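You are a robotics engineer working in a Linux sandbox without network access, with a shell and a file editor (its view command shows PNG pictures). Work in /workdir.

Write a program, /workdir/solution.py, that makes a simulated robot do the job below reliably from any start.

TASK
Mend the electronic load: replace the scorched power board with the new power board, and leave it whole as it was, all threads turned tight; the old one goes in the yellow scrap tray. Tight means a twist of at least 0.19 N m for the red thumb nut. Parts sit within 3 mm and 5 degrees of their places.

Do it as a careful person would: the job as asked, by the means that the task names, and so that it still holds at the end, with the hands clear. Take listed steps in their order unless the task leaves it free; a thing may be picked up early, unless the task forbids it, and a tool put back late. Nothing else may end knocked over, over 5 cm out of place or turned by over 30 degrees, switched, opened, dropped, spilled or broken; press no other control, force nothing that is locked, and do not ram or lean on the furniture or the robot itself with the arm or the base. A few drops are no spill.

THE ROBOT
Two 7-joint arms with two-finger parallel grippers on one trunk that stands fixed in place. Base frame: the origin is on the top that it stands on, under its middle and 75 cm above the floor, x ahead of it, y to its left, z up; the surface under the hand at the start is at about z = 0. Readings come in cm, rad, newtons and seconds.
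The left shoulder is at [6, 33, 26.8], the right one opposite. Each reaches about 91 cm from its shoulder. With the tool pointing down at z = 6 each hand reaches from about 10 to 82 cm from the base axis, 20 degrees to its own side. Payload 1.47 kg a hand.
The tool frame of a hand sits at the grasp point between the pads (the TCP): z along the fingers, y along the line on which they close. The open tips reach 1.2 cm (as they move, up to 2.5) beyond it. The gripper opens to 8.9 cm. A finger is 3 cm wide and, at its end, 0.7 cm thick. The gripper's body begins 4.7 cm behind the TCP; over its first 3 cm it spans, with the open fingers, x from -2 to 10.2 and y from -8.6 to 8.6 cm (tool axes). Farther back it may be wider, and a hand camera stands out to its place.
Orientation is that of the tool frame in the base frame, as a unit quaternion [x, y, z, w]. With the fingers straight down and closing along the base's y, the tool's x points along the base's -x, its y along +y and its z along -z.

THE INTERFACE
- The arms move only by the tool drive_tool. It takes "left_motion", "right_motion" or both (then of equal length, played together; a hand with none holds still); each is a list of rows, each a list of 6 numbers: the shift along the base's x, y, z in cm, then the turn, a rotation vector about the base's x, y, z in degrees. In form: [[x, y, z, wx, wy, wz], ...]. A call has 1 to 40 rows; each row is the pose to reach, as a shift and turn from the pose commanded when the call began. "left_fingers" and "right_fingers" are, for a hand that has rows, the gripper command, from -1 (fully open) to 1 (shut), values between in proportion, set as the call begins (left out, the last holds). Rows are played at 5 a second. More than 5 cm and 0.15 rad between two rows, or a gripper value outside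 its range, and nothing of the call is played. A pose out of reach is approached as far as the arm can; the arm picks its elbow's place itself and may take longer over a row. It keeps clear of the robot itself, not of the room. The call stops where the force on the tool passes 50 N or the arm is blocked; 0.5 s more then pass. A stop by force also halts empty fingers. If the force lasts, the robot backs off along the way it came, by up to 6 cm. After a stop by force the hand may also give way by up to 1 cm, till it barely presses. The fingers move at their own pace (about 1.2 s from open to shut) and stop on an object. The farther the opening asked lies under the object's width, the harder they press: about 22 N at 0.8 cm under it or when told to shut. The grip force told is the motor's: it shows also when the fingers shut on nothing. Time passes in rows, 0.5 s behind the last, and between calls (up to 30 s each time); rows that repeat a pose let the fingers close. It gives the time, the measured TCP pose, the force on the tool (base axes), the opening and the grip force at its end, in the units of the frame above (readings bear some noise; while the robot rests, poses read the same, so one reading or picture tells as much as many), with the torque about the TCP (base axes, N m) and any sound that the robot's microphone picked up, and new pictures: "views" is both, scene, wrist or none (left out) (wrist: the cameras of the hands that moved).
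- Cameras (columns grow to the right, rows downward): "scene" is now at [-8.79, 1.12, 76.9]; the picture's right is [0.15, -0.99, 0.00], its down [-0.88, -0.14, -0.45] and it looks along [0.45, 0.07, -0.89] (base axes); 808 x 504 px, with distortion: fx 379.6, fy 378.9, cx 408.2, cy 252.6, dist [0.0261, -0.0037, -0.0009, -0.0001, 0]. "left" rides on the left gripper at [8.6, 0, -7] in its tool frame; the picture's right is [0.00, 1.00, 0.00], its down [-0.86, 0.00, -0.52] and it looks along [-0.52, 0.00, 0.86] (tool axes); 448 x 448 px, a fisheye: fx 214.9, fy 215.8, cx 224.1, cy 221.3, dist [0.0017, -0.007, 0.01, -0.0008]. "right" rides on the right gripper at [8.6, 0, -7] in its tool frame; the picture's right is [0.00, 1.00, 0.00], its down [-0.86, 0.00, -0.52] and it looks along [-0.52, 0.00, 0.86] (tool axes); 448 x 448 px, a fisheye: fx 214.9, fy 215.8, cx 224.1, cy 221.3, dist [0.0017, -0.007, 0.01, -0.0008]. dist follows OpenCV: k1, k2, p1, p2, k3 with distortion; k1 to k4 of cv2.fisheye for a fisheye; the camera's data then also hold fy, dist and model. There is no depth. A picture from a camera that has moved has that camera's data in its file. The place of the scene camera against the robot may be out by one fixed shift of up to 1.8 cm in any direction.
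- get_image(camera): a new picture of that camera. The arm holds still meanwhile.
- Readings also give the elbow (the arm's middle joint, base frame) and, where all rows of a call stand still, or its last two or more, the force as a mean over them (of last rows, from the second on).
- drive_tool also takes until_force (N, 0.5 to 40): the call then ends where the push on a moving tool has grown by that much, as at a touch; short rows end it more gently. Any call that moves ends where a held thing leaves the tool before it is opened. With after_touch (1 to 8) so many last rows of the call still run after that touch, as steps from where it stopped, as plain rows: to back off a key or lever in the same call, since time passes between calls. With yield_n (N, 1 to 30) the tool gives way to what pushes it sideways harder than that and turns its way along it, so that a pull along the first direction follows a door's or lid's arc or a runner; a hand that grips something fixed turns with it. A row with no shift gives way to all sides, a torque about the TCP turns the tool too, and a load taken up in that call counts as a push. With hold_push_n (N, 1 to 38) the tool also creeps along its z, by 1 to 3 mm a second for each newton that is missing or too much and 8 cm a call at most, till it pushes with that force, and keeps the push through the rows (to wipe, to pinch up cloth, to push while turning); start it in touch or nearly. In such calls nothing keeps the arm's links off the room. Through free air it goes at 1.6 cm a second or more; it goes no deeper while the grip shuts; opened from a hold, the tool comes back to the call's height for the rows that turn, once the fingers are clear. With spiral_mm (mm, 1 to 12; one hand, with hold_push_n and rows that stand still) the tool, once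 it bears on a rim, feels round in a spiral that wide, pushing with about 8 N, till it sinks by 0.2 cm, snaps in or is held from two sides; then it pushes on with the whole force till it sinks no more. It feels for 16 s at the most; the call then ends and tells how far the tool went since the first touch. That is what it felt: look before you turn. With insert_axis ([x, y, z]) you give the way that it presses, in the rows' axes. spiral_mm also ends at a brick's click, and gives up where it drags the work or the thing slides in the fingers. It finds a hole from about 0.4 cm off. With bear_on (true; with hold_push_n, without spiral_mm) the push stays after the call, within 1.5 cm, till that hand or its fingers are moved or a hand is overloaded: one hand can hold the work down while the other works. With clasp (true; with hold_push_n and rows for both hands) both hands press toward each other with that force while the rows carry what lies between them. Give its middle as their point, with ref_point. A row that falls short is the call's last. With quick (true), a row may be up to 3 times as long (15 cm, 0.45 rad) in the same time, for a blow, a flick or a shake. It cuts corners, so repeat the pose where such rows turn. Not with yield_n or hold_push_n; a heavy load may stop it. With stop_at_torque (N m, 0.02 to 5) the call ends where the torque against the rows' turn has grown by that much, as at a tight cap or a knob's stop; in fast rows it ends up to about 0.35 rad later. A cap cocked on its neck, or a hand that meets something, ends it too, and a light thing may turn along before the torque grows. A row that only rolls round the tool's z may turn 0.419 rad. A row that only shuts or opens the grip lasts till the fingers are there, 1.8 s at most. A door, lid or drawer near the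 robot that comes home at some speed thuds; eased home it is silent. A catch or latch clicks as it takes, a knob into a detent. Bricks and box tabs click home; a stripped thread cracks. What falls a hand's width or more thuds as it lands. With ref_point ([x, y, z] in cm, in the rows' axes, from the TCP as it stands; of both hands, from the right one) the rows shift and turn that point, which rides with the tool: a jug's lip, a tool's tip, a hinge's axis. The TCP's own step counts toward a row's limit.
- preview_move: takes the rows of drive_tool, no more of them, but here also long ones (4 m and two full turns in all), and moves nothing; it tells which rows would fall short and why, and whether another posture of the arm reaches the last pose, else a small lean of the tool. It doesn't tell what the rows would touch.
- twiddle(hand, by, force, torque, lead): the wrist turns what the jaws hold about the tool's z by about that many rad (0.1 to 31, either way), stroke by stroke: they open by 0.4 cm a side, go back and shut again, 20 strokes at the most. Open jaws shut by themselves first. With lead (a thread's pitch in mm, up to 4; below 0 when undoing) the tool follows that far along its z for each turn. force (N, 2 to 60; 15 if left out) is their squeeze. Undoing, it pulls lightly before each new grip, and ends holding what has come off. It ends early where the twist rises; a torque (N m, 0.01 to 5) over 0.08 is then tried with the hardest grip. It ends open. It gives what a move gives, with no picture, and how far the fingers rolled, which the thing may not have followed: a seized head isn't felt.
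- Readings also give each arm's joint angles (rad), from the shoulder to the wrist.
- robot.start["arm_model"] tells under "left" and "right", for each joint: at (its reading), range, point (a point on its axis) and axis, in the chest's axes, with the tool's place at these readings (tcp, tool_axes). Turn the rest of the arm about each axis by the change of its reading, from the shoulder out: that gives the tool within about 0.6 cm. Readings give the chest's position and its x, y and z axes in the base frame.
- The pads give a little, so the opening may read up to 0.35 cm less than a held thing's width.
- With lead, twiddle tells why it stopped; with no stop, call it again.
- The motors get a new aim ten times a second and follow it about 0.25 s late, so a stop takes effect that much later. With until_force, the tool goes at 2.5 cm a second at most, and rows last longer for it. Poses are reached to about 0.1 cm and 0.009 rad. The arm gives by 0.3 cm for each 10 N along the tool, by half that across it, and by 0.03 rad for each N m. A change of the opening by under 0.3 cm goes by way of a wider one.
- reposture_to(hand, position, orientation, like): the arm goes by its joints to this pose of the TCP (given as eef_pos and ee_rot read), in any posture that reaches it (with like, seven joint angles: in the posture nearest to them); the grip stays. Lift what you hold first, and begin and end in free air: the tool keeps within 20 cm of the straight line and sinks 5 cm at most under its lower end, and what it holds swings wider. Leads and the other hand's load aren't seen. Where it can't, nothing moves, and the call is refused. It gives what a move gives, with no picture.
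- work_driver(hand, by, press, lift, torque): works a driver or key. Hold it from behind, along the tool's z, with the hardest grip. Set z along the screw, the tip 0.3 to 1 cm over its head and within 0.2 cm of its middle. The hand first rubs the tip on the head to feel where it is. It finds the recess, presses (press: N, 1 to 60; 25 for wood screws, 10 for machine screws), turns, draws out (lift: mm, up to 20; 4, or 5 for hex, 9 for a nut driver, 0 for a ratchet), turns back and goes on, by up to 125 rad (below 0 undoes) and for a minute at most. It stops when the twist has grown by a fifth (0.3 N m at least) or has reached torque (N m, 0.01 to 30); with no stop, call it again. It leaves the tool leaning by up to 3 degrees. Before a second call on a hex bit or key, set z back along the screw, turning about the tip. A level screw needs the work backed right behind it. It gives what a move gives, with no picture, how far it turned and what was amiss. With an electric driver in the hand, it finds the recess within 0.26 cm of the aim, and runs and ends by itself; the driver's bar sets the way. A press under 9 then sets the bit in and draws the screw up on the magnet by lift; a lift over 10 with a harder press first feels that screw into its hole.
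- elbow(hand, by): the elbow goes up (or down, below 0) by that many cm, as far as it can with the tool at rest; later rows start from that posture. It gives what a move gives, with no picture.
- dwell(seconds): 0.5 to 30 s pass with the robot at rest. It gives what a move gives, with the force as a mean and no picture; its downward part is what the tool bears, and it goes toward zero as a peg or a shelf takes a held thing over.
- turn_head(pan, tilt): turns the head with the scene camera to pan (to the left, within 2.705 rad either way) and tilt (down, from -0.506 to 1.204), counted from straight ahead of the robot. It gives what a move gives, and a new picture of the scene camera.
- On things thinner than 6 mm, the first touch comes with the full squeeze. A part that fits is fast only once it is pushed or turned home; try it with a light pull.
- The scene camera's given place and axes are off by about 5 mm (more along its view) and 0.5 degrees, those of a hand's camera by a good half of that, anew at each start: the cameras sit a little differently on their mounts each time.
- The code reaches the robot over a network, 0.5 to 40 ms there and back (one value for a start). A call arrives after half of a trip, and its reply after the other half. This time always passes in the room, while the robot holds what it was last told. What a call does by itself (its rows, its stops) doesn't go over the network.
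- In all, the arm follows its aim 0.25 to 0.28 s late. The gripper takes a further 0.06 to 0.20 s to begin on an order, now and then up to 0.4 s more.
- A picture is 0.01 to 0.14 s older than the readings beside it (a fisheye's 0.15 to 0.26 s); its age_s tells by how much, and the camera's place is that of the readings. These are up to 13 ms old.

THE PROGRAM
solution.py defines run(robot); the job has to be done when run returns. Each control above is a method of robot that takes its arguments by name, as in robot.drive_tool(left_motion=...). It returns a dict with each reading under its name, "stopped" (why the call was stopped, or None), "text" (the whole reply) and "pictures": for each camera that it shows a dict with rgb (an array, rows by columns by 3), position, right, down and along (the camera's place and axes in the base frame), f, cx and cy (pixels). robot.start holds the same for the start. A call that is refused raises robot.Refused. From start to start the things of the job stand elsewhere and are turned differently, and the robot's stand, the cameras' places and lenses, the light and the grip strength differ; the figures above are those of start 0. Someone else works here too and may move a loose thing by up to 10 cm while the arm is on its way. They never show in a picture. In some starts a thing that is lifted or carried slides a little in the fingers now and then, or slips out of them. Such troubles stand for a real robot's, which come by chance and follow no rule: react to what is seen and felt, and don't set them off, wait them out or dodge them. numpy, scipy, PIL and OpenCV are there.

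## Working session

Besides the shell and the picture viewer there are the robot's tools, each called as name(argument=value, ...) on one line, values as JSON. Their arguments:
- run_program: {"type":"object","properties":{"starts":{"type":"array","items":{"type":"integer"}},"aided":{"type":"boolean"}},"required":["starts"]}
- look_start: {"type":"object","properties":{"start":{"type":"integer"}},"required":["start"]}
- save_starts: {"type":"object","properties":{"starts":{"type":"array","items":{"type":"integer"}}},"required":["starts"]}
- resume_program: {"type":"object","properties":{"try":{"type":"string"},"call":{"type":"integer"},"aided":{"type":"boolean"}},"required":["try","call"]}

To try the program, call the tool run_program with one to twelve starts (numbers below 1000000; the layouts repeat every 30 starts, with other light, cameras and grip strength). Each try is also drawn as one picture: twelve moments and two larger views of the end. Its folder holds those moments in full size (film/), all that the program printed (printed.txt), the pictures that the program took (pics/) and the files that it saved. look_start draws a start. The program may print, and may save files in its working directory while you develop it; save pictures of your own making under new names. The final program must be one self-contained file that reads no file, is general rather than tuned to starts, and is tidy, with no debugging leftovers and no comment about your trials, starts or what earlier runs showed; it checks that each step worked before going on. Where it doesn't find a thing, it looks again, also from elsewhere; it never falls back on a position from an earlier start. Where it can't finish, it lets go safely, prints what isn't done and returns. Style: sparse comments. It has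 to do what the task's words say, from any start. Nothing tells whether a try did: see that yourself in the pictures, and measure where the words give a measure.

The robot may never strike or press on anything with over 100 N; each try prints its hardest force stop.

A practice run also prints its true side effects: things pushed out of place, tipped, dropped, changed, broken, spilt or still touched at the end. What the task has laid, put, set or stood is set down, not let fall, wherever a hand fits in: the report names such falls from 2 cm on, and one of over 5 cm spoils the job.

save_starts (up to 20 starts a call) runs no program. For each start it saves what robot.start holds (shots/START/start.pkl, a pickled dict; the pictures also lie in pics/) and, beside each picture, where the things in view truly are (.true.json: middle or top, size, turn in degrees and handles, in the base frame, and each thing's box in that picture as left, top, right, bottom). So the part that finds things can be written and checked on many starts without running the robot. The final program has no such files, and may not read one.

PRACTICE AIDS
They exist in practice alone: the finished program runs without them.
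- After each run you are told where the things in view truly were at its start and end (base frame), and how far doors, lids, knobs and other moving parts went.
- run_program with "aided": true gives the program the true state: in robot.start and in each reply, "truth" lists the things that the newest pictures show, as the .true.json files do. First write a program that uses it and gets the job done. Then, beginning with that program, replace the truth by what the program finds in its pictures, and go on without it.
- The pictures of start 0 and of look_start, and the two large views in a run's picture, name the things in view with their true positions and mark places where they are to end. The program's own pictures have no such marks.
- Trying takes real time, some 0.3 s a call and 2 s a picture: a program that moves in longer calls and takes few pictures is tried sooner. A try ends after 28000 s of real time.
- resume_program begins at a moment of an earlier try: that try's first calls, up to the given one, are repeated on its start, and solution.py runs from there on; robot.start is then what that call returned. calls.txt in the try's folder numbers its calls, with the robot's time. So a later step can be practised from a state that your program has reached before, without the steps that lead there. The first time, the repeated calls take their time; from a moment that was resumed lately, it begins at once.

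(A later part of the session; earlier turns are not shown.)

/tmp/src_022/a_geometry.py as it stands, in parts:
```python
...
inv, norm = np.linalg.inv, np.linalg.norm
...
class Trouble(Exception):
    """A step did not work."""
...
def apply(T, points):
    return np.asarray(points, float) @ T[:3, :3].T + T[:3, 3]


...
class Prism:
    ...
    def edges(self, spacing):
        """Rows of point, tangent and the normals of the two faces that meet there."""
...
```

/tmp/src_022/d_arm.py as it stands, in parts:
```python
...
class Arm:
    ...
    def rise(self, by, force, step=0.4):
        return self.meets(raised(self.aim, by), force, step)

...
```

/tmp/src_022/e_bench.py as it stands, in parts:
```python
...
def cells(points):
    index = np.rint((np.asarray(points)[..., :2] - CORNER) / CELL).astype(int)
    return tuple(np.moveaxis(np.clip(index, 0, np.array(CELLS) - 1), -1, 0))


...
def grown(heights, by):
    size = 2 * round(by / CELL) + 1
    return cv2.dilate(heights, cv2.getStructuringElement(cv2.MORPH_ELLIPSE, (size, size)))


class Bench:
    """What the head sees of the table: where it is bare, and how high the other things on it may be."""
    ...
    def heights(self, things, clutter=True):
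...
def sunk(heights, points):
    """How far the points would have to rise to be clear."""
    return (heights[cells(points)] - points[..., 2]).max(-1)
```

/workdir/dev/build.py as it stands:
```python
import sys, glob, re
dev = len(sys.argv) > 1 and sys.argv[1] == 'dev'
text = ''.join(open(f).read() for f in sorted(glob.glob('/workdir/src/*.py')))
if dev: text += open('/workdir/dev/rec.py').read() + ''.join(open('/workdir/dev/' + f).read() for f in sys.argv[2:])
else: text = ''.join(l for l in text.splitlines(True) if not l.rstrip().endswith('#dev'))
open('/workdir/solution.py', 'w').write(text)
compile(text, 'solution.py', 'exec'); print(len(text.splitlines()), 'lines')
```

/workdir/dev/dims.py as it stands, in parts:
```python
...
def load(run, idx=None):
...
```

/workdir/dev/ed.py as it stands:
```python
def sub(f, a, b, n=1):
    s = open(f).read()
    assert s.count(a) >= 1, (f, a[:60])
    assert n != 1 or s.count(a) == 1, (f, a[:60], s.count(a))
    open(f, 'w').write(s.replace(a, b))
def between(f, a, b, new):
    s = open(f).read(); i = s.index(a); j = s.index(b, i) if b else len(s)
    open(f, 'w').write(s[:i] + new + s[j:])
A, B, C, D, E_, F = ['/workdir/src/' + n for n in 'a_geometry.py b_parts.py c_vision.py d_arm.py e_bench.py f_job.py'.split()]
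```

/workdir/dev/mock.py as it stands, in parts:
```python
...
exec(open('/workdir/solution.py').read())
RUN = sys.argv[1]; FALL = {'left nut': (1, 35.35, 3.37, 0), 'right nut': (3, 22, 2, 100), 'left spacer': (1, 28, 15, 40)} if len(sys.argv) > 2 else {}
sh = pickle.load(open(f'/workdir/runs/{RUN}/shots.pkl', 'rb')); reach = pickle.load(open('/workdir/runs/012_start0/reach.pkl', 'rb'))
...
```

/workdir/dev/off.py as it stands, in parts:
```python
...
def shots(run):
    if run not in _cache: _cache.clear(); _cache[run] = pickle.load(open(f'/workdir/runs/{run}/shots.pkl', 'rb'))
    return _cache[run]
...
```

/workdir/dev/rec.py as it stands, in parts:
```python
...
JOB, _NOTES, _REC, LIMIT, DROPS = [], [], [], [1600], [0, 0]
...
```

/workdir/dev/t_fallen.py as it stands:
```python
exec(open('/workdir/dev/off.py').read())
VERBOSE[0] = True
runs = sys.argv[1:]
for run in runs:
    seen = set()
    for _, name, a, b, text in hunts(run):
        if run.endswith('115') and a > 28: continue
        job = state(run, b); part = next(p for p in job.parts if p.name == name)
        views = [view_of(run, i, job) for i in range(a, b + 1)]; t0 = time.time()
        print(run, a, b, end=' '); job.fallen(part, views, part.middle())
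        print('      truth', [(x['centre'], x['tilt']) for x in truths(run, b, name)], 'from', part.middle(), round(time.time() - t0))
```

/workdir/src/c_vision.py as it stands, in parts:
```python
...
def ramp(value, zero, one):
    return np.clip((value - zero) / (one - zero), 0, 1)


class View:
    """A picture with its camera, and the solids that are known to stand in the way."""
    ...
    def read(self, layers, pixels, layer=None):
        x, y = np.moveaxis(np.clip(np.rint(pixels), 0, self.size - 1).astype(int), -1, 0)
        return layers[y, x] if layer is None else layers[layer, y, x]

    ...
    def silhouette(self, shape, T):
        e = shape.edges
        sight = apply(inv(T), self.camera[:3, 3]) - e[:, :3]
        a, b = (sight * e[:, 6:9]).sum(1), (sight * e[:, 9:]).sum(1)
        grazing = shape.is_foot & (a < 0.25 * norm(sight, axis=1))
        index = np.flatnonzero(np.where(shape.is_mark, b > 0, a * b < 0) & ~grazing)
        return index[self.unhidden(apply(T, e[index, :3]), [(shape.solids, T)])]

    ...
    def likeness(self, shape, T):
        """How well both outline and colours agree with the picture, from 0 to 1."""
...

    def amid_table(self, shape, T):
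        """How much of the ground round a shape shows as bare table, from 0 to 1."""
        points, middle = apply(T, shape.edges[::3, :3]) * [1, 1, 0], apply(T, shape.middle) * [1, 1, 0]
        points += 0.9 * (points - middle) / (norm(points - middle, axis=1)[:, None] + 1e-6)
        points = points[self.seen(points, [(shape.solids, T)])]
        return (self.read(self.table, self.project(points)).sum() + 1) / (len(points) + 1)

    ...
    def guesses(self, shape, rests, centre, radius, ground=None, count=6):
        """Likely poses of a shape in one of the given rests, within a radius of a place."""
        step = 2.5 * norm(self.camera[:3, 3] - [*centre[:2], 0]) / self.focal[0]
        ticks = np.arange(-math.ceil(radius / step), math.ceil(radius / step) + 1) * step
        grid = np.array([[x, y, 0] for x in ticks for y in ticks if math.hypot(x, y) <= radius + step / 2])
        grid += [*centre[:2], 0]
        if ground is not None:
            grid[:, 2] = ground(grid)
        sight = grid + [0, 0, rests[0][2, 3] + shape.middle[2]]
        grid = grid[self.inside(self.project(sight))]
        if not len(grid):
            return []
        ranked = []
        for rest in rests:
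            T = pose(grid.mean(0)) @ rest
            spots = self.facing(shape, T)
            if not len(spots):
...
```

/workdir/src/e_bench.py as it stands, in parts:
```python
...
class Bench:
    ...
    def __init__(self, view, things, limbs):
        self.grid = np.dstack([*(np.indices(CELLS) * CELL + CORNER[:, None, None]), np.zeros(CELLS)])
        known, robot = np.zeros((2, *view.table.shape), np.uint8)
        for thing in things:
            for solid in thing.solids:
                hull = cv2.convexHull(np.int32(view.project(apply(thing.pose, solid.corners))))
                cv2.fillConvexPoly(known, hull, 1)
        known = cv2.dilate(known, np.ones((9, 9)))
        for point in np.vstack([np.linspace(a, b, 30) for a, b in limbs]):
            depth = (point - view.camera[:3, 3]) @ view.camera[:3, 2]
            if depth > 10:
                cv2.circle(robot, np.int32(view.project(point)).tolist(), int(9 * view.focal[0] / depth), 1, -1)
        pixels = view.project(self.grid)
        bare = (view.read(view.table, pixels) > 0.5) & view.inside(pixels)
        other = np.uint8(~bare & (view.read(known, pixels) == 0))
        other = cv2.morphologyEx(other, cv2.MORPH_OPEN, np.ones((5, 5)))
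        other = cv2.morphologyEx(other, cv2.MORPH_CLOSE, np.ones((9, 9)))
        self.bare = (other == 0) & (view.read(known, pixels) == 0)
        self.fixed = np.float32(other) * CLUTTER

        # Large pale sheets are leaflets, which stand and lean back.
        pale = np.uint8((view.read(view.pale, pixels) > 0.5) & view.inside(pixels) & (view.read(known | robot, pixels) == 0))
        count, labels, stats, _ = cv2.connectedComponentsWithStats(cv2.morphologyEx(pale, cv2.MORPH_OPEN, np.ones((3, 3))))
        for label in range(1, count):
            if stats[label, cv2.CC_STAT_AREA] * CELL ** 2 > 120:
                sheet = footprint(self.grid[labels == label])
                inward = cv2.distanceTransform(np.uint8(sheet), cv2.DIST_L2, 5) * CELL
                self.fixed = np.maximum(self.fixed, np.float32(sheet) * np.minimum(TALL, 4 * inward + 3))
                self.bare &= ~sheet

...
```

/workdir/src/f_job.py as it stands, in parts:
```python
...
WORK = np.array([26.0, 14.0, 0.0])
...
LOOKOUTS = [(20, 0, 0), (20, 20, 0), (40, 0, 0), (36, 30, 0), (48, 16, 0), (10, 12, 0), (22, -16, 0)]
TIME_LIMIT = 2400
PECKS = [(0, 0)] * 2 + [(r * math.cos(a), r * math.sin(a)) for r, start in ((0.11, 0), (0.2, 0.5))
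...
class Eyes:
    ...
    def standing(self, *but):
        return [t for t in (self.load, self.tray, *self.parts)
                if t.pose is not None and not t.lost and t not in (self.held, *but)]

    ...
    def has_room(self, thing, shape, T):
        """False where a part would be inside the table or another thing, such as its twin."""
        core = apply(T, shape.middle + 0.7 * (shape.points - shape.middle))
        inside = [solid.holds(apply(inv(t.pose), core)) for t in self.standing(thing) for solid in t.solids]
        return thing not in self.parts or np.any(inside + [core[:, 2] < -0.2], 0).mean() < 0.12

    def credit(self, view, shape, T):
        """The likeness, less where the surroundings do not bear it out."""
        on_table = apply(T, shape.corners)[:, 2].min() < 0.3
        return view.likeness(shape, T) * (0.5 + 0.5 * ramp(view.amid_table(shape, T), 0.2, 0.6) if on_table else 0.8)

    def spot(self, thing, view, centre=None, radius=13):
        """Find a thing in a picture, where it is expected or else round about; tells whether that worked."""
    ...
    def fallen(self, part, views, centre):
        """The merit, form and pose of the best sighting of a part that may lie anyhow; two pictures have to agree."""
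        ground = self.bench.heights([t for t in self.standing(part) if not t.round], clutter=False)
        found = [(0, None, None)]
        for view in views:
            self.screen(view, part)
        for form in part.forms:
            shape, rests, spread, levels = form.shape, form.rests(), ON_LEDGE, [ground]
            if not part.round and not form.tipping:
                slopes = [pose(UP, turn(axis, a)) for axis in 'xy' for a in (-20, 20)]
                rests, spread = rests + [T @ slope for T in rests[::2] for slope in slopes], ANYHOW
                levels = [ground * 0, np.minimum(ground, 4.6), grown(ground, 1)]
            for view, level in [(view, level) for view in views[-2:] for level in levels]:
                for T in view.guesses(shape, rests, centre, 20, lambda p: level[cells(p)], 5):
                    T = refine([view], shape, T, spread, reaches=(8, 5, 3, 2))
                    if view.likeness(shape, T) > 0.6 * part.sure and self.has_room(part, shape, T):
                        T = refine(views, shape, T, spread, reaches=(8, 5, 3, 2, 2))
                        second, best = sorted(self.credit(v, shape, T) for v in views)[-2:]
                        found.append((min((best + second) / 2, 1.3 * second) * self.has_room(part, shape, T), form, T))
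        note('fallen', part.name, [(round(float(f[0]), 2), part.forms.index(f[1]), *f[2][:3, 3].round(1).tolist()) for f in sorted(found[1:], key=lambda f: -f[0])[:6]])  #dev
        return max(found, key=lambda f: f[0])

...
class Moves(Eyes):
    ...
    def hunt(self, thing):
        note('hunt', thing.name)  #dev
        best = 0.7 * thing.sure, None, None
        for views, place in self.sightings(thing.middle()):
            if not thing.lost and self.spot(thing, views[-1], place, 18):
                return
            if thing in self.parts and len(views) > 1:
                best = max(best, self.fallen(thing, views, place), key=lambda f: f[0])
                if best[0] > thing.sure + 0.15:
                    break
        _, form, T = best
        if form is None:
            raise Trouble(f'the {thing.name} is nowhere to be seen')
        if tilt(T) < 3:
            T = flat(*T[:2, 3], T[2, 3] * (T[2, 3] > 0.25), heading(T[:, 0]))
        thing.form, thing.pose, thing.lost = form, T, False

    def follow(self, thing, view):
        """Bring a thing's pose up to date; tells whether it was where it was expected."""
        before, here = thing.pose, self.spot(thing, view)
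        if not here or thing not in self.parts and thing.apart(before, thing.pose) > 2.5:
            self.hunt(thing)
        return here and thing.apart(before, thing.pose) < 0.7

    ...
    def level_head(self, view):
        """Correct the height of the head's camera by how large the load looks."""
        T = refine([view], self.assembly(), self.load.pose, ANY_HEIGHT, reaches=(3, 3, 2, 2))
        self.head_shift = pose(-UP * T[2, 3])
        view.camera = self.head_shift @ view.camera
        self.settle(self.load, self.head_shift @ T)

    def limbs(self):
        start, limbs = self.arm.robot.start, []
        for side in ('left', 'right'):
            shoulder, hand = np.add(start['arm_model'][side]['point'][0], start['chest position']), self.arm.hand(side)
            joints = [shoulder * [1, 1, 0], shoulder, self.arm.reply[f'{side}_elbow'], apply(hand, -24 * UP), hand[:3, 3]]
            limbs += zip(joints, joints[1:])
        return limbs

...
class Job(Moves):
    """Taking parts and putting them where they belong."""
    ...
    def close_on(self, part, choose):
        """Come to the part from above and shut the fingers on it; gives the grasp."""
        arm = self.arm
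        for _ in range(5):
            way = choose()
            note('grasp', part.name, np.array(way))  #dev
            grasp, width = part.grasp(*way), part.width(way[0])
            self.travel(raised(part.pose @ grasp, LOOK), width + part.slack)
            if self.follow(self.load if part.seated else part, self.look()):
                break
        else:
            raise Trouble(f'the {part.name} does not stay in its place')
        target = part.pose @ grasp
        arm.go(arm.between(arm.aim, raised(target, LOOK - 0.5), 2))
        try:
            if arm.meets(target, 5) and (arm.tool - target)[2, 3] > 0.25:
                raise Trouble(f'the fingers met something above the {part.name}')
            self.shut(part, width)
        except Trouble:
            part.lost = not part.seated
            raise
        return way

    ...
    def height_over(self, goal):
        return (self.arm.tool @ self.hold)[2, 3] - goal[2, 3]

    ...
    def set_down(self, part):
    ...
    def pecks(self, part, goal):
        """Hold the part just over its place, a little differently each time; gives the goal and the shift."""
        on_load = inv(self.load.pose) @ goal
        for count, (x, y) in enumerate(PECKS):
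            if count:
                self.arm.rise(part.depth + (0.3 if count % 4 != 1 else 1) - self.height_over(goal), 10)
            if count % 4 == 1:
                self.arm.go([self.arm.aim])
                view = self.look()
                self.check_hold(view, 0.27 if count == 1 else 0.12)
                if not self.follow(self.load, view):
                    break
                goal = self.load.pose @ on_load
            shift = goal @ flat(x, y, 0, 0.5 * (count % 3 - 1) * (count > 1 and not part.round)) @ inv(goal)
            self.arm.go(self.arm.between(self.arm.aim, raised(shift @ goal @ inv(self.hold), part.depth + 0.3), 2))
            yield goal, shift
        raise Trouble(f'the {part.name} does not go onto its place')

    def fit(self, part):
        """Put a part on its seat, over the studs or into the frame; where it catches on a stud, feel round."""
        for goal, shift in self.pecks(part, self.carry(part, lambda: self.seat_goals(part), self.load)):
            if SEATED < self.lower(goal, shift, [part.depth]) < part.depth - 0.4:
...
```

```bash
cd /workdir; cat > /tmp/e.py <<'EOF'
exec(open('/workdir/dev/ed.py').read())
sub(F, '''        ground = self.bench.heights([t for t in self.standing(part) if not t.round], clutter=False)
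        found = [(0, None, None)]
''', '''        bases = [t for t in self.standing(part) if not t.round and (part.round or t.seated or t not in self.parts)]
        ground, found = self.bench.heights(bases, clutter=False), [(0, None, None)]
        ledges, clutter = grown(ground, 1), -grown(-self.bench.fixed, 1) > 0

        def possible(shape, T):
            return (sunk(ledges, apply(T, shape.points)) > -0.45 and not clutter[cells(apply(T, shape.middle))]
                    and self.has_room(part, shape, T))

''')
sub(F, "np.minimum(ground, 4.6), grown(ground, 1)]", "np.minimum(ground, 4.6), ledges]")
sub(F, '''                for T in view.guesses(shape, rests, centre, 20, lambda p: level[cells(p)], 5):''', '''                for T in view.guesses(shape, rests, centre, 20, np.where(clutter, np.nan, level), 5):''')
sub(F, "> 0.6 * part.sure and self.has_room(part, shape, T):", "> 0.5 * part.sure and possible(shape, T):")
sub(F, "1.3 * second) * self.has_room(part, shape, T), form, T))", "1.3 * second) * possible(shape, T), form, T))")
sub(F, "best = 0.7 * thing.sure", "best = 0.6 * thing.sure")
sub(F, "TIME_LIMIT = 2400", "TIME_LIMIT = 3600")
sub(C, '''        """Likely poses of a shape in one of the given rests, within a radius of a place."""''', '''        """Likely poses of a shape in one of the given rests, within a radius of a place and where there is ground."""''')
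sub(C, "            grid[:, 2] = ground(grid)\n", "            grid[:, 2] = ground[cells(grid)]\n            grid = grid[np.isfinite(grid[:, 2])]\n")
EOF
python3 /tmp/e.py; export OMP_NUM_THREADS=1 OPENBLAS_NUM_THREADS=1; (python3 dev/t_fallen.py 022_start{113,115,77,80,91} > /tmp/f1.txt 2>&1 &  python3 dev/t_fallen.py 022_start{97,95,90,100,76} > /tmp/f2.txt 2>&1; wait); cat /tmp/f1.txt /tmp/f2.txt | cut -c1-220
```

```text
022_start113 16 17 fallen left spacer [(0.42, 1, 26.3, 16.7, 7.8), (0.4, 1, 26.3, 14.9, 5.7), (0.4, 1, 26.0, 17.2, 7.8), (0.4, 1, 26.3, 18.5, 7.8), (0.36, 1, 25.9, 14.6, 5.7), (0.36, 1, 26.3, 17.5, 7.8)]
      truth [([13.2, 6.3, 0.8], 90), ([27.4, 13.4, 6.9], 0)] from [27.18  9.16 14.47] 1
022_start115 23 24 fallen heat sink [(0.33, 0, 32.2, 20.3, 6.0), (0.12, 1, 24.5, 9.8, 0.0), (0.0, 1, 24.4, 15.9, 0.0)]
      truth [([24.6, 18.5, 2.3], 90)] from [30.06 18.4   8.74] 8
022_start115 27 28 fallen heat sink [(0.44, 1, 24.6, 18.5, -0.0), (0.44, 1, 24.6, 18.5, 0.0), (0.34, 0, 32.1, 14.0, 5.3), (0.34, 0, 32.1, 14.0, 5.3), (0.3, 1, 25.8, 18.4, -0.0), (0.27, 1, 25.4, 14.9, -0.0)]
      truth [([24.6, 18.5, 2.3], 90)] from [14.05  9.74  1.3 ] 8
022_start77 8 9 fallen left nut [(0.58, 0, 26.8, 7.7, 2.8), (0.58, 0, 26.8, 7.7, 2.8), (0.41, 3, 27.1, 7.5, 2.8), (0.36, 3, 27.4, 6.5, 0.4), (0.36, 3, 27.4, 6.6, 0.4), (0.36, 3, 27.4, 6.5, 0.4)]
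      truth [([26.9, 7.7, 3.8], 0), ([27.4, 13.4, 9.4], 0)] from [27.02  6.17 14.9 ] 3
022_start77 21 22 fallen left spacer [(0.6, 1, 23.7, 23.7, 4.5), (0.59, 1, 23.7, 23.7, 4.5), (0.42, 1, 25.7, 24.6, 5.7), (0.33, 0, 31.8, 10.3, -0.0), (0.17, 1, 21.6, 23.1, 4.5), (0.12, 0, 23.7, 23.5, 4.5)]
      truth [([23.8, 23.7, 5.4], 90), ([27.4, 13.4, 6.9], 0)] from [23.47 21.66 10.52] 1
022_start80 20 21 fallen right spacer [(0.57, 1, 22.1, 5.9, -0.0), (0.56, 1, 22.1, 5.9, -0.0), (0.49, 0, 22.0, 6.1, -0.0), (0.39, 0, 21.8, 6.7, -0.0), (0.34, 1, 30.6, 18.4, 5.7), (0.31, 1, 26.2, 17.3, 4.5)]
      truth [([21.1, 18.0, 1.2], 0), ([22.0, 6.1, 0.8], 90)] from [24.97  6.22  4.79] 2
022_start80 26 27 fallen right spacer [(0.72, 1, 12.8, -10.8, -0.0), (0.71, 1, 12.8, -10.8, -0.0), (0.71, 1, 12.8, -10.8, -0.0), (0.49, 1, 2.4, -29.4, -0.0), (0.48, 1, 4.6, -27.3, 0.0), (0.48, 1, 2.4, -29.3, -0.0)]
      truth [([12.8, -10.7, 0.8], 90)] from [  4.59 -13.     5.05] 2
022_start80 41 42 fallen right spacer [(0.7, 0, 4.9, -12.9, 0.0), (0.69, 0, 4.9, -12.9, 0.0), (0.48, 1, 1.7, -29.0, -0.0), (0.47, 1, 2.4, -29.4, -0.0), (0.43, 1, 2.7, -29.1, -0.0), (0.35, 0, 0.6, -32.4, 0.0)]
      truth [([5.0, -12.9, 1.2], 180)] from [  5.16 -12.87   1.45] 2
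022_start80 66 67 fallen fan [(0.82, 0, 20.5, 18.7, 0.0), (0.82, 0, 20.5, 18.7, 0.0), (0.82, 0, 20.5, 18.7, 0.0), (0.82, 0, 20.5, 18.7, 0.0), (0.82, 0, 20.5, 18.7, 0.0), (0.82, 0, 20.5, 18.7, 0.0)]
      truth [([20.6, 18.6, 0.9], 0)] from [23.1  20.04  7.78] 15
022_start91 8 9 fallen left nut [(0.74, 0, 36.8, 20.4, 9.9), (0.73, 0, 36.8, 20.4, 9.9), (0.48, 3, 37.0, 20.1, 9.9), (0.48, 3, 37.0, 20.1, 9.9), (0.47, 3, 37.0, 20.1, 9.9), (0.45, 3, 36.7, 20.1, 9.9)]
      truth [([36.7, 20.4, 10.9], 0), ([37.4, 13.4, 9.4], 0)] from [36.02 20.17 11.82] 3
022_start91 14 15 fallen right nut [(0.28, 0, 47.6, 6.9, 0.4), (0.28, 0, 47.6, 6.9, 0.4), (0.21, 1, 47.6, 6.4, 0.4)]
      truth [([30.9, 6.0, 1.0], 0), ([47.3, 6.9, 1.6], 55)] from [35.99 10.54 11.25] 2
022_start91 14 16 fallen right nut [(0.27, 1, 47.6, 6.9, 0.4), (0.27, 0, 47.6, 6.9, 0.4), (0.27, 0, 47.6, 6.9, 0.4), (0.17, 1, 47.5, 6.5, 0.4)]
      truth [([30.9, 6.0, 1.0], 0), ([47.3, 6.9, 1.6], 55)] from [35.99 10.54 11.25] 2
022_start91 14 17 fallen right nut [(0.33, 1, 47.6, 6.9, 0.4), (0.27, 0, 47.5, 6.8, 0.4), (0.27, 0, 47.5, 6.9, 0.4), (0.24, 1, 47.4, 7.2, 0.4)]
      truth [([30.9, 6.0, 1.0], 0), ([47.3, 6.9, 1.6], 55)] from [35.99 10.54 11.25] 3
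022_start91 14 18 fallen right nut [(0.38, 2, 47.3, 7.0, 0.4), (0.31, 1, 47.6, 6.9, 0.4), (0.27, 0, 47.6, 6.9, 0.4), (0.27, 0, 47.6, 6.9, 0.4), (0.27, 0, 47.6, 6.9, 0.4), (0.26, 2, 47.6, 7.0, 0.4)]
      truth [([30.9, 6.0, 1.0], 0), ([47.3, 6.9, 1.6], 55)] from [35.99 10.54 11.25] 3
022_start97 24 25 fallen heat sink [(0.57, 0, 31.5, 26.3, 5.1), (0.57, 0, 31.5, 26.3, 5.1), (0.57, 0, 31.5, 26.3, 5.1), (0.57, 0, 31.4, 26.3, 5.1), (0.57, 0, 31.5, 26.3, 5.1), (0.36, 0, 31.7, 25.9, 4.9)]
      truth [([31.3, 26.3, 6.5], 2)] from [31.99 25.24 11.52] 9
022_start97 27 28 fallen heat sink [(0.46, 1, 32.6, 16.4, -0.0), (0.46, 1, 32.6, 16.4, -0.0), (0.38, 0, 30.3, 29.1, 6.1), (0.33, 1, 33.5, 16.5, -0.0), (0.25, 0, 28.0, 29.8, 5.1), (0.17, 0, 33.6, 28.5, 5.7)]
      truth [([32.6, 16.3, 2.3], 90)] from [31.24 20.92 11.5 ] 9
022_start95 14 15 fallen fan [(0.3, 0, 25.1, 16.2, 1.2), (0.3, 0, 25.1, 16.2, 1.2), (0.3, 0, 25.1, 16.2, 1.1), (0.29, 0, 25.1, 16.2, 1.1), (0.0, 0, 35.8, 18.9, 7.7)]
      truth [([25.1, 16.1, 0.9], 180)] from [28.54 13.11  8.28] 12
022_start90 14 15 fallen fan [(0.77, 0, 33.3, 5.0, 2.4), (0.77, 0, 33.3, 5.0, 2.4), (0.77, 0, 33.3, 5.0, 2.4), (0.77, 0, 33.3, 5.0, 2.4), (0.77, 0, 33.3, 5.0, 2.4), (0.76, 0, 33.3, 5.1, 2.4)]
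      truth [([33.3, 4.6, 3.2], 21)] from [32.85 10.72 11.08] 12
022_start90 43 44 fallen left spacer [(0.64, 0, 38.3, 12.3, 4.5), (0.63, 0, 38.3, 12.3, 4.5), (0.61, 0, 26.7, 18.4, 0.0), (0.6, 0, 26.7, 18.4, 0.0), (0.36, 1, 35.5, 24.6, 5.7), (0.0, 1, 44.7, 8.3, 0.4)]
      truth [([26.8, 18.3, 1.2], 0), ([37.4, 13.4, 6.9], 0)] from [28.04 19.19  5.89] 1
022_start100 14 15 fallen fan [(0.84, 0, 18.3, 7.1, 0.2), (0.84, 0, 18.3, 7.1, 0.2), (0.84, 0, 18.3, 7.1, 0.2), (0.84, 0, 18.3, 7.1, 0.2), (0.84, 0, 18.3, 7.1, 0.2), (0.84, 0, 18.3, 7.1, 0.2)]
      truth [([18.3, 7.1, 1.0], 2)] from [17.26  6.35  4.47] 12
022_start100 35 36 fallen heat sink [(0.72, 0, 24.0, 16.9, -0.1), (0.72, 0, 24.0, 16.9, -0.1), (0.72, 0, 24.0, 16.9, -0.1), (0.71, 0, 24.0, 16.9, -0.1), (0.71, 0, 24.0, 16.9, -0.1), (0.71, 0, 24.0, 16.9, -0.1)]
      truth [([24.0, 17.0, 1.3], 0)] from [25.67 17.25  4.85] 9
022_start76 23 24 fallen heat sink [(0.78, 0, 26.0, 26.7, 0.1), (0.78, 0, 26.0, 26.7, 0.1), (0.78, 0, 26.0, 26.7, 0.1), (0.78, 0, 26.0, 26.7, 0.1), (0.78, 0, 26.0, 26.7, 0.1), (0.78, 0, 26.0, 26.7, 0.1)]
      truth [([26.1, 26.7, 1.3], 0)] from [26.04 26.73  6.66] 9
022_start76 29 30 fallen scorched board [(0.35, 0, 23.0, 4.7, 1.3), (0.34, 0, 36.9, 13.3, 1.5), (0.34, 0, 36.9, 13.3, 1.5), (0.34, 0, 36.9, 13.3, 1.5), (0.34, 0, 36.9, 13.3, 1.5), (0.34, 0, 36.9, 13.3, 1.5)]
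      truth [([36.7, 13.3, 0.3], 164)] from [37.39  9.84  6.53] 9
022_start76 33 34 fallen scorched board [(0.3, 0, 34.9, 12.7, 3.6), (0.3, 0, 34.9, 12.7, 3.6), (0.3, 0, 34.9, 12.7, 3.6), (0.25, 0, 34.4, 12.8, 4.4), (0.25, 0, 34.4, 12.8, 4.4), (0.25, 0, 35.3, 13.3, 3.1)]
      truth [([36.7, 13.3, 0.3], 164)] from [23.97  3.99  0.93] 10
022_start76 36 37 fallen scorched board [(0.41, 0, 37.0, 13.3, 0.9), (0.41, 0, 37.0, 13.3, 0.9), (0.41, 0, 37.0, 13.3, 0.9), (0.41, 0, 37.0, 13.3, 0.9), (0.29, 0, 34.6, 12.7, 3.9), (0.29, 0, 34.6, 12.7, 3.9)]
      truth [([36.7, 13.3, 0.3], 164)] from [24.22  3.93  1.37] 9
```

```bash
cd /workdir; grep -v " go \[" runs/022_start90/notes.txt | awk '$2>=39 && $2<=52' | cut -c1-200
```

```text
 359   39  499.3 spot right spacer [0.82] [28.97 32.58  0.  ] 8.4 0.07
 365   39  504.8 travel 0 23 top 13.7
 367   39  510.3 TRUE [(HELD,rightspacer,([-0.1,-0.,-0.03]),0,0,0),(off,leftnut,([-0.71,0.33,0.03]),0,0)]
 367   40  510.3 hold right spacer [0.29 0.29] [-0.03 -0.    0.04] [-0.01  0.34 -0.  ]
 367   40  510.3 spot load [0.89] [35.94 19.05  0.  ] -0.2 0.09
 369   40  516.3 lower right spacer True 0.05 [0.72 0.3 ]
 373   40  520.3 TRUE [(off,leftnut,([-0.71,0.33,0.03]),0,0)]
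 373   41  520.3 spot load [0.92] [35.95 19.06 -0.  ] -0.3 0.06
 373   41  520.3 seat right spacer 0.54 [ 0.06  0.   -0.03] [-0.22  0.14 -0.01]
 373   41  520.3 STEP fit the left spacer
 375   41  520.3 grasp left spacer [320   0   0]
 376   41  520.3 travel 0 10 top 12.7
 378   41  523.3 TRUE [(off,leftnut,([-0.71,0.33,0.03]),0,0)]
 378   42  523.3 spot left spacer [0.8] [19.09 14.06  0.  ] -0.3 0.04
 384   42  528.8 travel 0 23 top 13.6
 384   42  528.8 TEST DROP left spacer [28.02, 19.22, 8.07]
 385   42  533.7 TROUBLE left spacer it slipped out of the fingers
 387   42  537.1 hunt left spacer
 389   42  537.1 travel 0 7 top 16.0
 391   42  540.3 TRUE [(LOST,leftspacer,([26.8,18.3,1.2]),0,0),(off,leftnut,([-0.71,0.33,0.03]),0,0)]
 393   43  540.3 travel 0 13 top 16.0
 395   43  543.8 TRUE [(LOST,leftspacer,([26.8,18.3,1.2]),0,0),(off,leftnut,([-0.71,0.33,0.03]),0,0)]
 395   44  543.8 fallen left spacer [(np.float64(0.79), 0), (np.float64(0.6), 0), (np.float64(0.48), 1), (np.float64(0.4), 1), (np.float64(0.4), 1), (np.float64(0.34), 1), (np.float64(0.28), 1), (np.f
 397   44  543.8 grasp left spacer [320  24   0]
 398   44  543.8 travel 0 11 top 16.0
 402   44  551.0 TRUE [(off,leftspacer,([-0.95,1.12,1.16]),0,0),(off,leftnut,([-0.71,0.33,0.03]),0,0)]
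 402   45  551.0 spot left spacer [0.23 0.   0.65 0.   0.   0.  ] [26.71 18.45  0.  ] 7.2 13.93
 404   45  551.0 grasp left spacer [140   8   0]
 405   45  551.0 travel 0 27 top 13.1
 410   45  560.4 TRUE [(off,leftnut,([-0.71,0.33,0.03]),0,0)]
 410   46  560.4 spot left spacer [0.89] [26.77 18.37  0.  ] -9.6 0.1
 416   46  565.8 travel 0 17 top 13.7
 418   46  570.2 TRUE [(HELD,leftspacer,([0.01,0.04,0.01]),0,0,0),(off,leftnut,([-0.71,0.33,0.03]),0,0)]
 418   47  570.2 hold left spacer [0.39 0.39] [ 0.05  0.01 -0.02] [-0.01 -0.23  0.  ]
 418   47  570.2 spot load [0.97] [35.92 19.04  0.  ] -0.1 0.06
 420   47  576.8 lower left spacer True 0.03 [0.06 0.55]
 424   47  580.7 TRUE [(off,leftnut,([-0.71,0.33,0.03]),0,0)]
 424   48  580.7 spot load [0.95] [35.93 19.05  0.  ] -0.2 0.01
 424   48  580.7 seat left spacer 0.72 [-0.    0.01  0.07] [ 0.35 -0.14  0.02]
 424   48  580.7 STEP fit the fan
 426   48  580.7 grasp fan [0 0 0]
 427   48  580.7 travel 0 28 top 12.9
 430   48  587.9 TRUE [(off,leftnut,([-0.71,0.33,0.03]),0,0)]
 430   49  587.9 spot fan [0.84] [25.98 -1.96 -0.  ] -90.3 0.02
 436   49  593.9 travel 0 23 top 13.2
 438   49  599.4 TRUE [(HELD,fan,([-0.07,0.03,-0.03]),0,0,0),(off,leftnut,([-0.71,0.33,0.03]),0,0)]
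 438   50  599.4 hold fan [0.61 0.62] [ 0.01  0.03 -0.01] [-0.19  0.78  0.08]
 438   50  599.4 spot load [0.91] [36.01 19.1   0.  ] -0.5 0.15
 440   50  602.3 lower fan True 1.1 [-0.11  0.18]
 443   50  604.5 TRUE [(HELD,fan,([-0.12,0.04,-0.03]),0,0,0),(off,leftnut,([-0.71,0.33,0.03]),0,0)]
 443   51  604.5 hold fan [0.66 0.69] [-0.03  0.03 -0.  ] [-0.14  0.5   0.08]
 443   51  604.5 spot load [0.94] [35.87 19.02  0.  ] -0.4 0.18
 445   51  609.4 lower fan True 0.02 [-0.01  0.06]
 449   51  613.3 TRUE [(off,leftnut,([-0.71,0.33,0.03]),0,0)]
 449   52  613.3 spot load [0.94] [35.89 19.07  0.  ] -0.1 0.09
 449   52  613.3 seat fan 0.7 [0.   0.02 0.01] [-0.28  0.31 -0.36]
 449   52  613.3 STEP screw on the right nut
 450   52  613.3 arc right nut [   0.   -267.71   20.29]
 451   52  613.3 grasp right nut [320   0   0]
 452   52  613.3 travel 0 11 top 14.1
 456   52  619.4 TRUE [(off,leftnut,([-0.71,0.33,0.03]),0,0)]
```

```bash
cd /workdir; cat > /tmp/e.py <<'EOF'
exec(open('/workdir/dev/ed.py').read())
sub(C, '''    def amid_table(self''', '''    def in_sight(self, shape, T):
        """How much of the outline is not hidden by other things, from 0 to 1."""
        seen = self.seen(apply(T, shape.edges[self.silhouette(shape, T), :3]), [])
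        return seen.sum() / max(len(seen), 1)

    def amid_table(self''')
sub(F, '''        """The likeness, less where the surroundings do not bear it out."""
        on_table = apply(T, shape.corners)[:, 2].min() < 0.3
        return view.likeness(shape, T) * (0.5 + 0.5 * ramp(view.amid_table(shape, T), 0.2, 0.6) if on_table else 0.8)
''', '''        """The likeness, less where little is in sight or the surroundings do not bear it out."""
        on_table = apply(T, shape.corners)[:, 2].min() < 0.3
        setting = 0.5 + 0.5 * ramp(view.amid_table(shape, T), 0.2, 0.6) if on_table else 0.8
        return view.likeness(shape, T) * setting * ramp(view.in_sight(shape, T), -0.1, 0.6)
''')
sub(E_, '''        other = cv2.morphologyEx(other, cv2.MORPH_CLOSE, np.ones((9, 9)))
''', '''        other = cv2.morphologyEx(other, cv2.MORPH_CLOSE, np.ones((9, 9)))
        for foot in (a for a, _ in limbs if a[2] == 0):
            other |= norm(self.grid - foot, axis=2) < 9
''')
sub(F, '''                if not self.follow(self.load, view):
                    break
''', '''                if not self.follow(self.load, view):
                    raise Trouble('the load has moved')
''')
sub(F, '''            yield goal, shift
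        raise Trouble(f'the {part.name} does not go onto its place')
''', '''            yield goal, shift
        self.arm.rise(part.depth + 1 - self.height_over(goal), 10)
        self.set_down(part)
        part.lost = True
        raise Trouble(f'the {part.name} does not go onto its place')
''')
EOF
python3 /tmp/e.py; export OMP_NUM_THREADS=1 OPENBLAS_NUM_THREADS=1; (python3 dev/t_fallen.py 022_start{113,77,80,91} > /tmp/f1.txt 2>&1 &  python3 dev/t_fallen.py 022_start{97,90,101} > /tmp/f2.txt 2>&1; wait); cat /tmp/f1.txt /tmp/f2.txt | grep -v truth | cut -c1-190
python3 dev/build.py dev; (python3 dev/mock.py 015_start31 fall; grep -v " go \[" /tmp/notes.txt | grep -i "trouble\|mock\|drag\|Error" ; python3 dev/mock.py 016_start37 fall;  grep -v " go \[" /tmp/notes.txt | grep -i "trouble\|mock\|drag\|Error" ) 2>&1 | tail -50
```

```text
022_start113 16 17 fallen left spacer [(0.42, 1, 26.3, 16.7, 7.8), (0.4, 1, 26.3, 14.9, 5.7), (0.4, 1, 26.0, 17.2, 7.8), (0.4, 1, 26.3, 18.5, 7.8), (0.36, 1, 26.3, 17.5, 7.8), (0.36, 1, 25.9
022_start77 8 9 fallen left nut [(0.58, 0, 26.8, 7.7, 2.8), (0.58, 0, 26.8, 7.7, 2.8), (0.41, 3, 27.1, 7.5, 2.8), (0.36, 3, 27.4, 6.5, 0.4), (0.36, 3, 27.4, 6.6, 0.4), (0.36, 3, 27.4, 6.5, 0
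022_start77 21 22 fallen left spacer [(0.6, 1, 23.7, 23.7, 4.5), (0.59, 1, 23.7, 23.7, 4.5), (0.42, 1, 25.7, 24.6, 5.7), (0.17, 1, 21.6, 23.1, 4.5), (0.14, 0, 31.8, 10.3, -0.0), (0.12, 0, 23
022_start80 20 21 fallen right spacer [(0.57, 1, 22.1, 5.9, -0.0), (0.56, 1, 22.1, 5.9, -0.0), (0.49, 0, 22.0, 6.1, -0.0), (0.39, 0, 21.8, 6.7, -0.0), (0.34, 1, 30.6, 18.4, 5.7), (0.31, 1, 2
022_start80 26 27 fallen right spacer [(0.72, 1, 12.8, -10.8, -0.0), (0.72, 1, 12.8, -10.8, -0.0), (0.71, 1, 12.8, -10.8, -0.0), (0.71, 1, 12.8, -10.8, -0.0), (0.71, 1, 12.8, -10.8, -0.0), (
022_start80 41 42 fallen right spacer [(0.7, 0, 4.9, -12.9, 0.0), (0.68, 0, 4.9, -12.9, 0.0), (0.68, 0, 4.9, -12.9, 0.0), (0.26, 0, -1.0, -3.9, 0.0), (0.24, 0, -1.1, -3.9, 0.0), (0.24, 0, -0
022_start80 66 67 fallen fan [(0.82, 0, 20.5, 18.7, 0.0), (0.82, 0, 20.5, 18.7, 0.0), (0.82, 0, 20.5, 18.7, 0.0), (0.82, 0, 20.5, 18.7, 0.0), (0.82, 0, 20.5, 18.7, 0.0), (0.82, 0, 20.5, 18.7
022_start91 8 9 fallen left nut [(0.74, 0, 36.8, 20.4, 9.9), (0.73, 0, 36.8, 20.4, 9.9), (0.48, 3, 37.0, 20.1, 9.9), (0.48, 3, 37.0, 20.1, 9.9), (0.47, 3, 37.0, 20.1, 9.9), (0.45, 3, 36.7, 2
022_start91 14 15 fallen right nut [(0.28, 0, 47.6, 6.9, 0.4), (0.28, 0, 47.6, 6.9, 0.4), (0.21, 1, 47.6, 6.4, 0.4)]
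022_start91 14 16 fallen right nut [(0.27, 1, 47.6, 6.9, 0.4), (0.27, 0, 47.6, 6.9, 0.4), (0.27, 0, 47.6, 6.9, 0.4), (0.17, 1, 47.5, 6.5, 0.4)]
022_start91 14 17 fallen right nut [(0.33, 1, 47.6, 6.9, 0.4), (0.27, 0, 47.5, 6.8, 0.4), (0.27, 0, 47.5, 6.9, 0.4), (0.24, 1, 47.4, 7.2, 0.4)]
022_start91 14 18 fallen right nut [(0.38, 2, 47.3, 7.0, 0.4), (0.31, 1, 47.6, 6.9, 0.4), (0.27, 0, 47.6, 6.9, 0.4), (0.27, 0, 47.6, 6.9, 0.4), (0.27, 0, 47.6, 6.9, 0.4), (0.26, 2, 47.6, 7.0
022_start97 24 25 fallen heat sink [(0.57, 0, 31.5, 26.3, 5.1), (0.57, 0, 31.5, 26.3, 5.1), (0.57, 0, 31.5, 26.3, 5.1), (0.57, 0, 31.4, 26.3, 5.1), (0.57, 0, 31.5, 26.3, 5.1), (0.39, 1, 25.5
022_start97 27 28 fallen heat sink [(0.46, 1, 32.6, 16.4, -0.0), (0.46, 1, 32.6, 16.4, -0.0), (0.38, 0, 30.3, 29.1, 6.1), (0.33, 1, 33.5, 16.5, -0.0), (0.25, 0, 28.0, 29.8, 5.1), (0.17, 0, 3
022_start90 14 15 fallen fan [(0.77, 0, 33.3, 5.0, 2.4), (0.77, 0, 33.3, 5.0, 2.4), (0.77, 0, 33.3, 5.0, 2.4), (0.77, 0, 33.3, 5.0, 2.4), (0.77, 0, 33.3, 5.0, 2.4), (0.76, 0, 33.3, 5.1, 2.4)
022_start90 43 44 fallen left spacer [(0.61, 0, 26.7, 18.4, 0.0), (0.6, 0, 26.7, 18.4, 0.0), (0.36, 1, 35.5, 24.6, 5.7), (0.32, 0, 38.3, 12.3, 4.5), (0.32, 0, 38.3, 12.3, 4.5), (0.0, 1, 44.7
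022_start101 11 12 fallen right nut [(0.9, 3, 32.0, 3.7, 0.0), (0.9, 3, 32.0, 3.7, 0.0), (0.9, 3, 32.0, 3.7, 0.0), (0.9, 3, 32.0, 3.7, 0.0), (0.9, 3, 32.0, 3.7, 0.0), (0.73, 0, 31.8, 3.9, 0.
022_start101 17 18 fallen right nut [(0.54, 2, 28.7, -5.5, -0.0), (0.51, 0, 28.7, -5.4, -0.0), (0.51, 0, 28.7, -5.4, -0.0), (0.51, 0, 28.7, -5.4, -0.0), (0.48, 2, 28.9, -5.9, -0.0), (0.47, 2
022_start101 23 24 fallen right nut [(0.75, 0, 24.8, 9.5, -0.0), (0.74, 0, 24.8, 9.5, 0.0), (0.55, 3, 25.1, 9.3, -0.0), (0.55, 3, 25.2, 9.3, -0.0), (0.55, 3, 25.1, 9.2, -0.0), (0.55, 3, 24.8
1759 lines
left nut: it slipped out of the fingers
"<string>", line 1645, in insist
  File "<string>", line 1390, in park
  File "<string>", line 1301, in take
  File "<string>", line 1255, in tip_up
  File "<string>", line 1221, in lift
  File "<string>", line 1186, in close_on
ValueError: setting an array element with a sequence. The requested array has an inhomogeneous shape after 1 dimensions. The detected shape was (3,) + inhomogeneous part.

015_start31 clock 128 calls 69 cpu 4
  66    0  124.8 TROUBLE left nut it slipped out of the fingers
  68    0  128.1 mock hunt left nut 1 [35.35  3.37  0.  ]
ValueError: setting an array element with a sequence. The requested array has an inhomogeneous shape after 1 dimensions. The detected shape was (3,) + inhomogeneous part.
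left nut: it slipped out of the fingers
left nut: the left nut is out of reach
left nut: the left nut is out of reach
left nut: the left nut is out of reach
left nut: the left nut is out of reach
left nut: the left nut is out of reach
Not done: take off the left nut, take off the right nut, take off the fan, take off the left spacer, take off the right spacer, take off the heat sink, put the scorched board in the tray, fit the new board, fit the heat sink, fit the right spacer, fit the left spacer, fit the fan, screw on the right nut, screw on the left nut.
016_start37 clock 142 calls 72 cpu 17
  66    0  131.5 TROUBLE left nut it slipped out of the fingers
  68    0  134.8 mock hunt left nut 1 [35.35  3.37  0.  ]
  68    0  134.8 TROUBLE left nut the left nut is out of reach
  69    0  136.9 TROUBLE left nut the left nut is out of reach
  70    0  139.0 TROUBLE left nut the left nut is out of reach
  70    0  139.0 TROUBLE left nut the left nut is out of reach
  70    0  139.0 TROUBLE left nut the left nut is out of reach
```

```bash
cd /workdir; sed -i "s/note('grasp', part.name, np.array(way))/note('grasp', part.name, np.hstack(way))/" src/f_job.py; sed -i "s/'left nut': (1, 35.35, 3.37, 0)/'left nut': (1, 18, 3.37, 0)/; s/'left spacer': (1, 28, 15, 40)}/'left spacer': (1, 14, 15, 40), 'heat sink': (1, 15, 5, 70)}/" dev/mock.py
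cat > dev/resume.py <<'EOF'
def _restore(job, run, i, first):
    sh = _pk.load(open(f'/workdir/runs/{run}/shots.pkl', 'rb')); st0, _ = _pk.load(open(f'/workdir/runs/{run}/log.pkl', 'rb'))
    def put(st):
        for t in (job.load, job.tray, *job.parts):
            e = st['poses'][t.name]; t.pose, t.seated, t.form, t.lost = e[0], e[1], t.forms[e[2]], e[3]
    now = job.arm.reply; job.arm.reply = sh[0][3]; v = View(sh[0][2]['pictures']['scene']); v.hand = []
    job.spot(job.load, v, WORK, 34); job.level_head(v); seen = job.load.pose
    for t in (job.tray, job.new): job.spot(t, v, WORK, 34)
    shift = sh[8][2]['state']['poses']['load'][0] @ inv(seen); v.camera = shift @ v.camera
    for t in (job.load, job.tray, *job.parts): t.pose = shift @ t.pose
    job.bench = Bench(v, job.standing(), job.limbs()); job.arm.reply = now
    put(sh[i][2]['state']); job.mount = sh[i][2]['state']['mount']
_steps, _init = Job.steps, Job.__init__
def _pick(robot):
    import glob
    for run, call, shot, first, last in CASES:
        _, log = _pk.load(open(f'/workdir/runs/{run}/log.pkl', 'rb'))
        sh = _pk.load(open(f'/workdir/runs/{run}/shots.pkl', 'rb'))[shot][3]
        if norm(np.subtract(sh['right_eef_pos'], robot.start['right_eef_pos'])) < 0.3: return run, shot, first, last
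    raise RuntimeError('no case')
def _new_init(job, robot):
    job.case = _pick(robot); st0, _ = _pk.load(open(f'/workdir/runs/{job.case[0]}/log.pkl', 'rb'))
    robot.start = {**robot.start, 'arm_model': st0['arm_model']}; LIMIT[0] = robot.start['clock'] + 600; _init(job, robot)
Job.__init__ = _new_init
Job.steps = lambda job: _steps(job)[job.case[2]:job.case[3]]
Job.survey = lambda job: _restore(job, *job.case[:3])
EOF
python3 dev/build.py dev; for r in 015_start31 016_start37 016_start47; do python3 dev/mock.py $r fall; grep -v " go \[" /tmp/notes.txt | grep -i "trouble\|mock\|drag\|Error" ; done 2>&1 | cut -c1-150 | tail -70; head -5 runs/022_start91/calls.txt; python3 - <<'EOF'
import pickle
for r, i in (('91', 14), ('77', 21), ('115', 23), ('113', 16), ('97', 27)):
    sh = pickle.load(open(f'/workdir/runs/022_start{r}/shots.pkl', 'rb')); print(r, i, sh[i][2]['call'], sh[i][3]['clock'], sh[i][3]['right_eef_pos'], [k for k, e in sh[i][2]['state']['poses'].items() if e[3]])
EOF
```

```text
1759 lines
left nut: it slipped out of the fingers
right nut: it slipped out of the fingers
left spacer: it slipped out of the fingers
heat sink: it slipped out of the fingers
The load is mended.
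015_start31 clock 974 calls 676 cpu 9
  66    0  124.8 TROUBLE left nut it slipped out of the fingers
  68    0  128.1 mock hunt left nut 1 [18.    3.37  0.  ]
  88    1  151.7 mock hunt left nut 2 [18.08  3.34  0.  ]
 108    2  176.1 mock hunt left nut 0 [18.26  3.28  0.  ]
 194    6  306.5 TROUBLE right nut it slipped out of the fingers
 196    6  309.8 mock hunt right nut 3 [22.  2.  0.]
 217    7  339.2 mock hunt right nut 0 [21.96  2.24  0.  ]
 271   14  408.6 TROUBLE left spacer it slipped out of the fingers
 273   14  411.9 mock hunt left spacer 1 [14. 15.  0.]
 293   15  437.1 mock hunt left spacer 0 [14.04 15.03  0.  ]
 346   22  505.5 TROUBLE heat sink it slipped out of the fingers
 348   22  508.8 mock hunt heat sink 1 [15.  5.  0.]
 391   26  563.4 mock hunt heat sink 0 [25.29 11.05  0.  ]
left nut: it slipped out of the fingers
left nut: the left nut is out of reach
left nut: the left nut is out of reach
left nut: the left nut is out of reach
left nut: the left nut is out of reach
left nut: the left nut is out of reach
Not done: take off the left nut, take off the right nut, take off the fan, take off the left spacer, take off the right spacer, take off the heat sink
016_start37 clock 142 calls 72 cpu 16
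  66    0  131.5 TROUBLE left nut it slipped out of the fingers
  68    0  134.8 mock hunt left nut 1 [18.    3.37  0.  ]
  68    0  134.8 TROUBLE left nut the left nut is out of reach
  69    0  136.9 TROUBLE left nut the left nut is out of reach
  70    0  139.0 TROUBLE left nut the left nut is out of reach
  70    0  139.0 TROUBLE left nut the left nut is out of reach
  70    0  139.0 TROUBLE left nut the left nut is out of reach
left nut: it slipped out of the fingers
right nut: it slipped out of the fingers
left spacer: it slipped out of the fingers
heat sink: it slipped out of the fingers
The load is mended.
016_start47 clock 1027 calls 746 cpu 8
  66    0  124.0 TROUBLE left nut it slipped out of the fingers
  68    0  127.3 mock hunt left nut 1 [18.    3.37  0.  ]
 110    4  173.3 mock hunt left nut 2 [18.06  6.95  0.  ]
 130    5  199.1 mock hunt left nut 0 [18.21  6.82  0.  ]
 216    9  331.5 TROUBLE right nut it slipped out of the fingers
 218    9  334.8 mock hunt right nut 3 [22.  2.  0.]
 261   13  385.7 mock hunt right nut 0 [20.04  5.76  0.  ]
 315   20  452.7 TROUBLE left spacer it slipped out of the fingers
 317   20  456.0 mock hunt left spacer 1 [14. 15.  0.]
 359   24  503.2 mock hunt left spacer 0 [17.99  7.05  0.  ]
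 414   31  568.2 TROUBLE heat sink it slipped out of the fingers
 416   31  571.5 mock hunt heat sink 1 [15.  5.  0.]
 463   35  625.5 mock hunt heat sink 0 [16.81  5.22  0.  ]
1 2.9 s drive_tool
2 4.7 s drive_tool
3 11.9 s drive_tool
4 14.1 s reposture_to
5 15.2 s turn_head
91 14 197 293.8 [39.45, 14.08, 16.02] ['right nut']
77 21 266 375.4 [27.59, 21.22, 16.01] ['left spacer']
115 23 255 378.1 [33.4, 22.0, 16.09] ['heat sink']
113 16 232 323.8 [30.62, 12.62, 15.98] ['left spacer']
97 27 315 546.3 [34.67, 24.43, 16.05] ['heat sink']
```

```bash
cd /workdir; for p in "91 197" "77 266" "115 255" "113 232" "97 315"; do set -- $p; sed -n "$2p" runs/022_start$1/calls.txt; done; cat > dev/cases.py <<'EOF'
CASES = [('022_start91', 197, 14, 1, 2), ('022_start77', 266, 21, 3, 4), ('022_start115', 255, 23, 5, 6), ('022_start113', 232, 16, 3, 4), ('022_start97', 315, 27, 5, 6)]
EOF
python3 dev/build.py dev cases.py resume.py
```

```text
197 290.8 s drive_tool
266 368.5 s preview_move
255 375.6 s preview_move
232 320.1 s preview_move
315 538.3 s preview_move
1786 lines
```

```bash
cd /workdir; for p in "91 293.8" "77 375.4" "115 378.1" "113 323.8" "97 546.3"; do set -- $p; echo == $1; grep -A1 " $2 s" runs/022_start$1/calls.txt; done
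```

```text
== 91
200 293.8 s drive_tool
201 293.8 s get_image
202 293.8 s preview_move
203 293.8 s preview_move
204 297.4 s drive_tool
== 77
269 375.4 s drive_tool
270 375.5 s get_image
== 115
256 378.1 s drive_tool
257 378.1 s get_image
258 378.2 s preview_move
== 113
233 323.8 s drive_tool
234 323.8 s get_image
235 323.9 s preview_move
== 97
318 546.3 s drive_tool
319 546.3 s get_image
320 546.4 s preview_move
```

resume_program(try="022_start91", call=200, aided=true)

```text
start 91: the program ran to its end; ended at 549 s after 188 calls; force stops 0; side effects: none; picture: runs/023_start91/film.png
truly, at the start (base frame, cm): new power board middle [20.8, 24.5, 0.9], turned 56.0 degrees; heat sink middle [37.4, 19.0, 6.5], turned -90.0 degrees; cooling fan middle [37.4, 19.0, 9.0], turned -90.0 degrees; red thumb nut middle [37.4, 24.6, 9.4], turned -90.0 degrees; red thumb nut middle [37.4, 13.4, 9.4], turned -90.0 degrees; scorched power board middle [36.0, 19.0, 5.5], turned -90.0 degrees; scrap top [43.0, 4.0, 0.4], turned -90.0 degrees; orange cube relay middle [40.5, -8.9, 2.9], turned -90.0 degrees; round buzzer middle [45.5, -8.9, 1.9], turned -90.0 degrees; purple driver module middle [45.5, -14.1, 2.1], turned -90.0 degrees; yellow scrap tray middle [43.0, 4.0, 1.4], turned -90.0 degrees; red driver module middle [35.5, -8.9, 2.1], turned -90.0 degrees; three-way terminal middle [40.5, -14.1, 2.1], turned -90.0 degrees; electronic load leaflet middle [63.6, 15.1, 13.3], turned -84.0 degrees; blue cube relay middle [30.5, -8.9, 2.9], turned -90.0 degrees; four-way terminal middle [35.5, -14.1, 2.1], turned -90.0 degrees
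truly, at the end (base frame, cm): new power board middle [20.8, 24.5, 0.9], turned 56.0 degrees; heat sink middle [37.4, 19.0, 6.5], turned -90.0 degrees; cooling fan middle [37.4, 19.0, 9.0], turned -90.0 degrees; white spacer middle [37.4, 13.4, 6.9], turned -90.0 degrees; red thumb nut middle [30.9, 6.0, 1.0], turned 101.0 degrees; red thumb nut middle [31.0, 1.1, 1.0], turned 34.0 degrees; scorched power board middle [36.0, 19.0, 5.5], turned -90.0 degrees; scrap top [43.0, 3.9, 0.4], turned -90.0 degrees; blue cube relay middle [30.5, -8.9, 2.9], turned -90.0 degrees; blue cube relay middle [25.5, -8.9, 2.9], turned -90.0 degrees; yellow flat fuse middle [30.5, -14.1, 2.1], turned -90.0 degrees; red driver module middle [35.5, -8.9, 2.1], turned -90.0 degrees; two-way terminal middle [25.5, -14.1, 2.1], turned -90.0 degrees; four-way terminal middle [35.5, -14.1, 2.1], turned -90.0 degrees; orange cube relay middle [40.5, -8.9, 2.9], turned -90.0 degrees; foam pad middle [35.5, -11.5, 0.8], turned -90.0 degrees
The load is mended.
```

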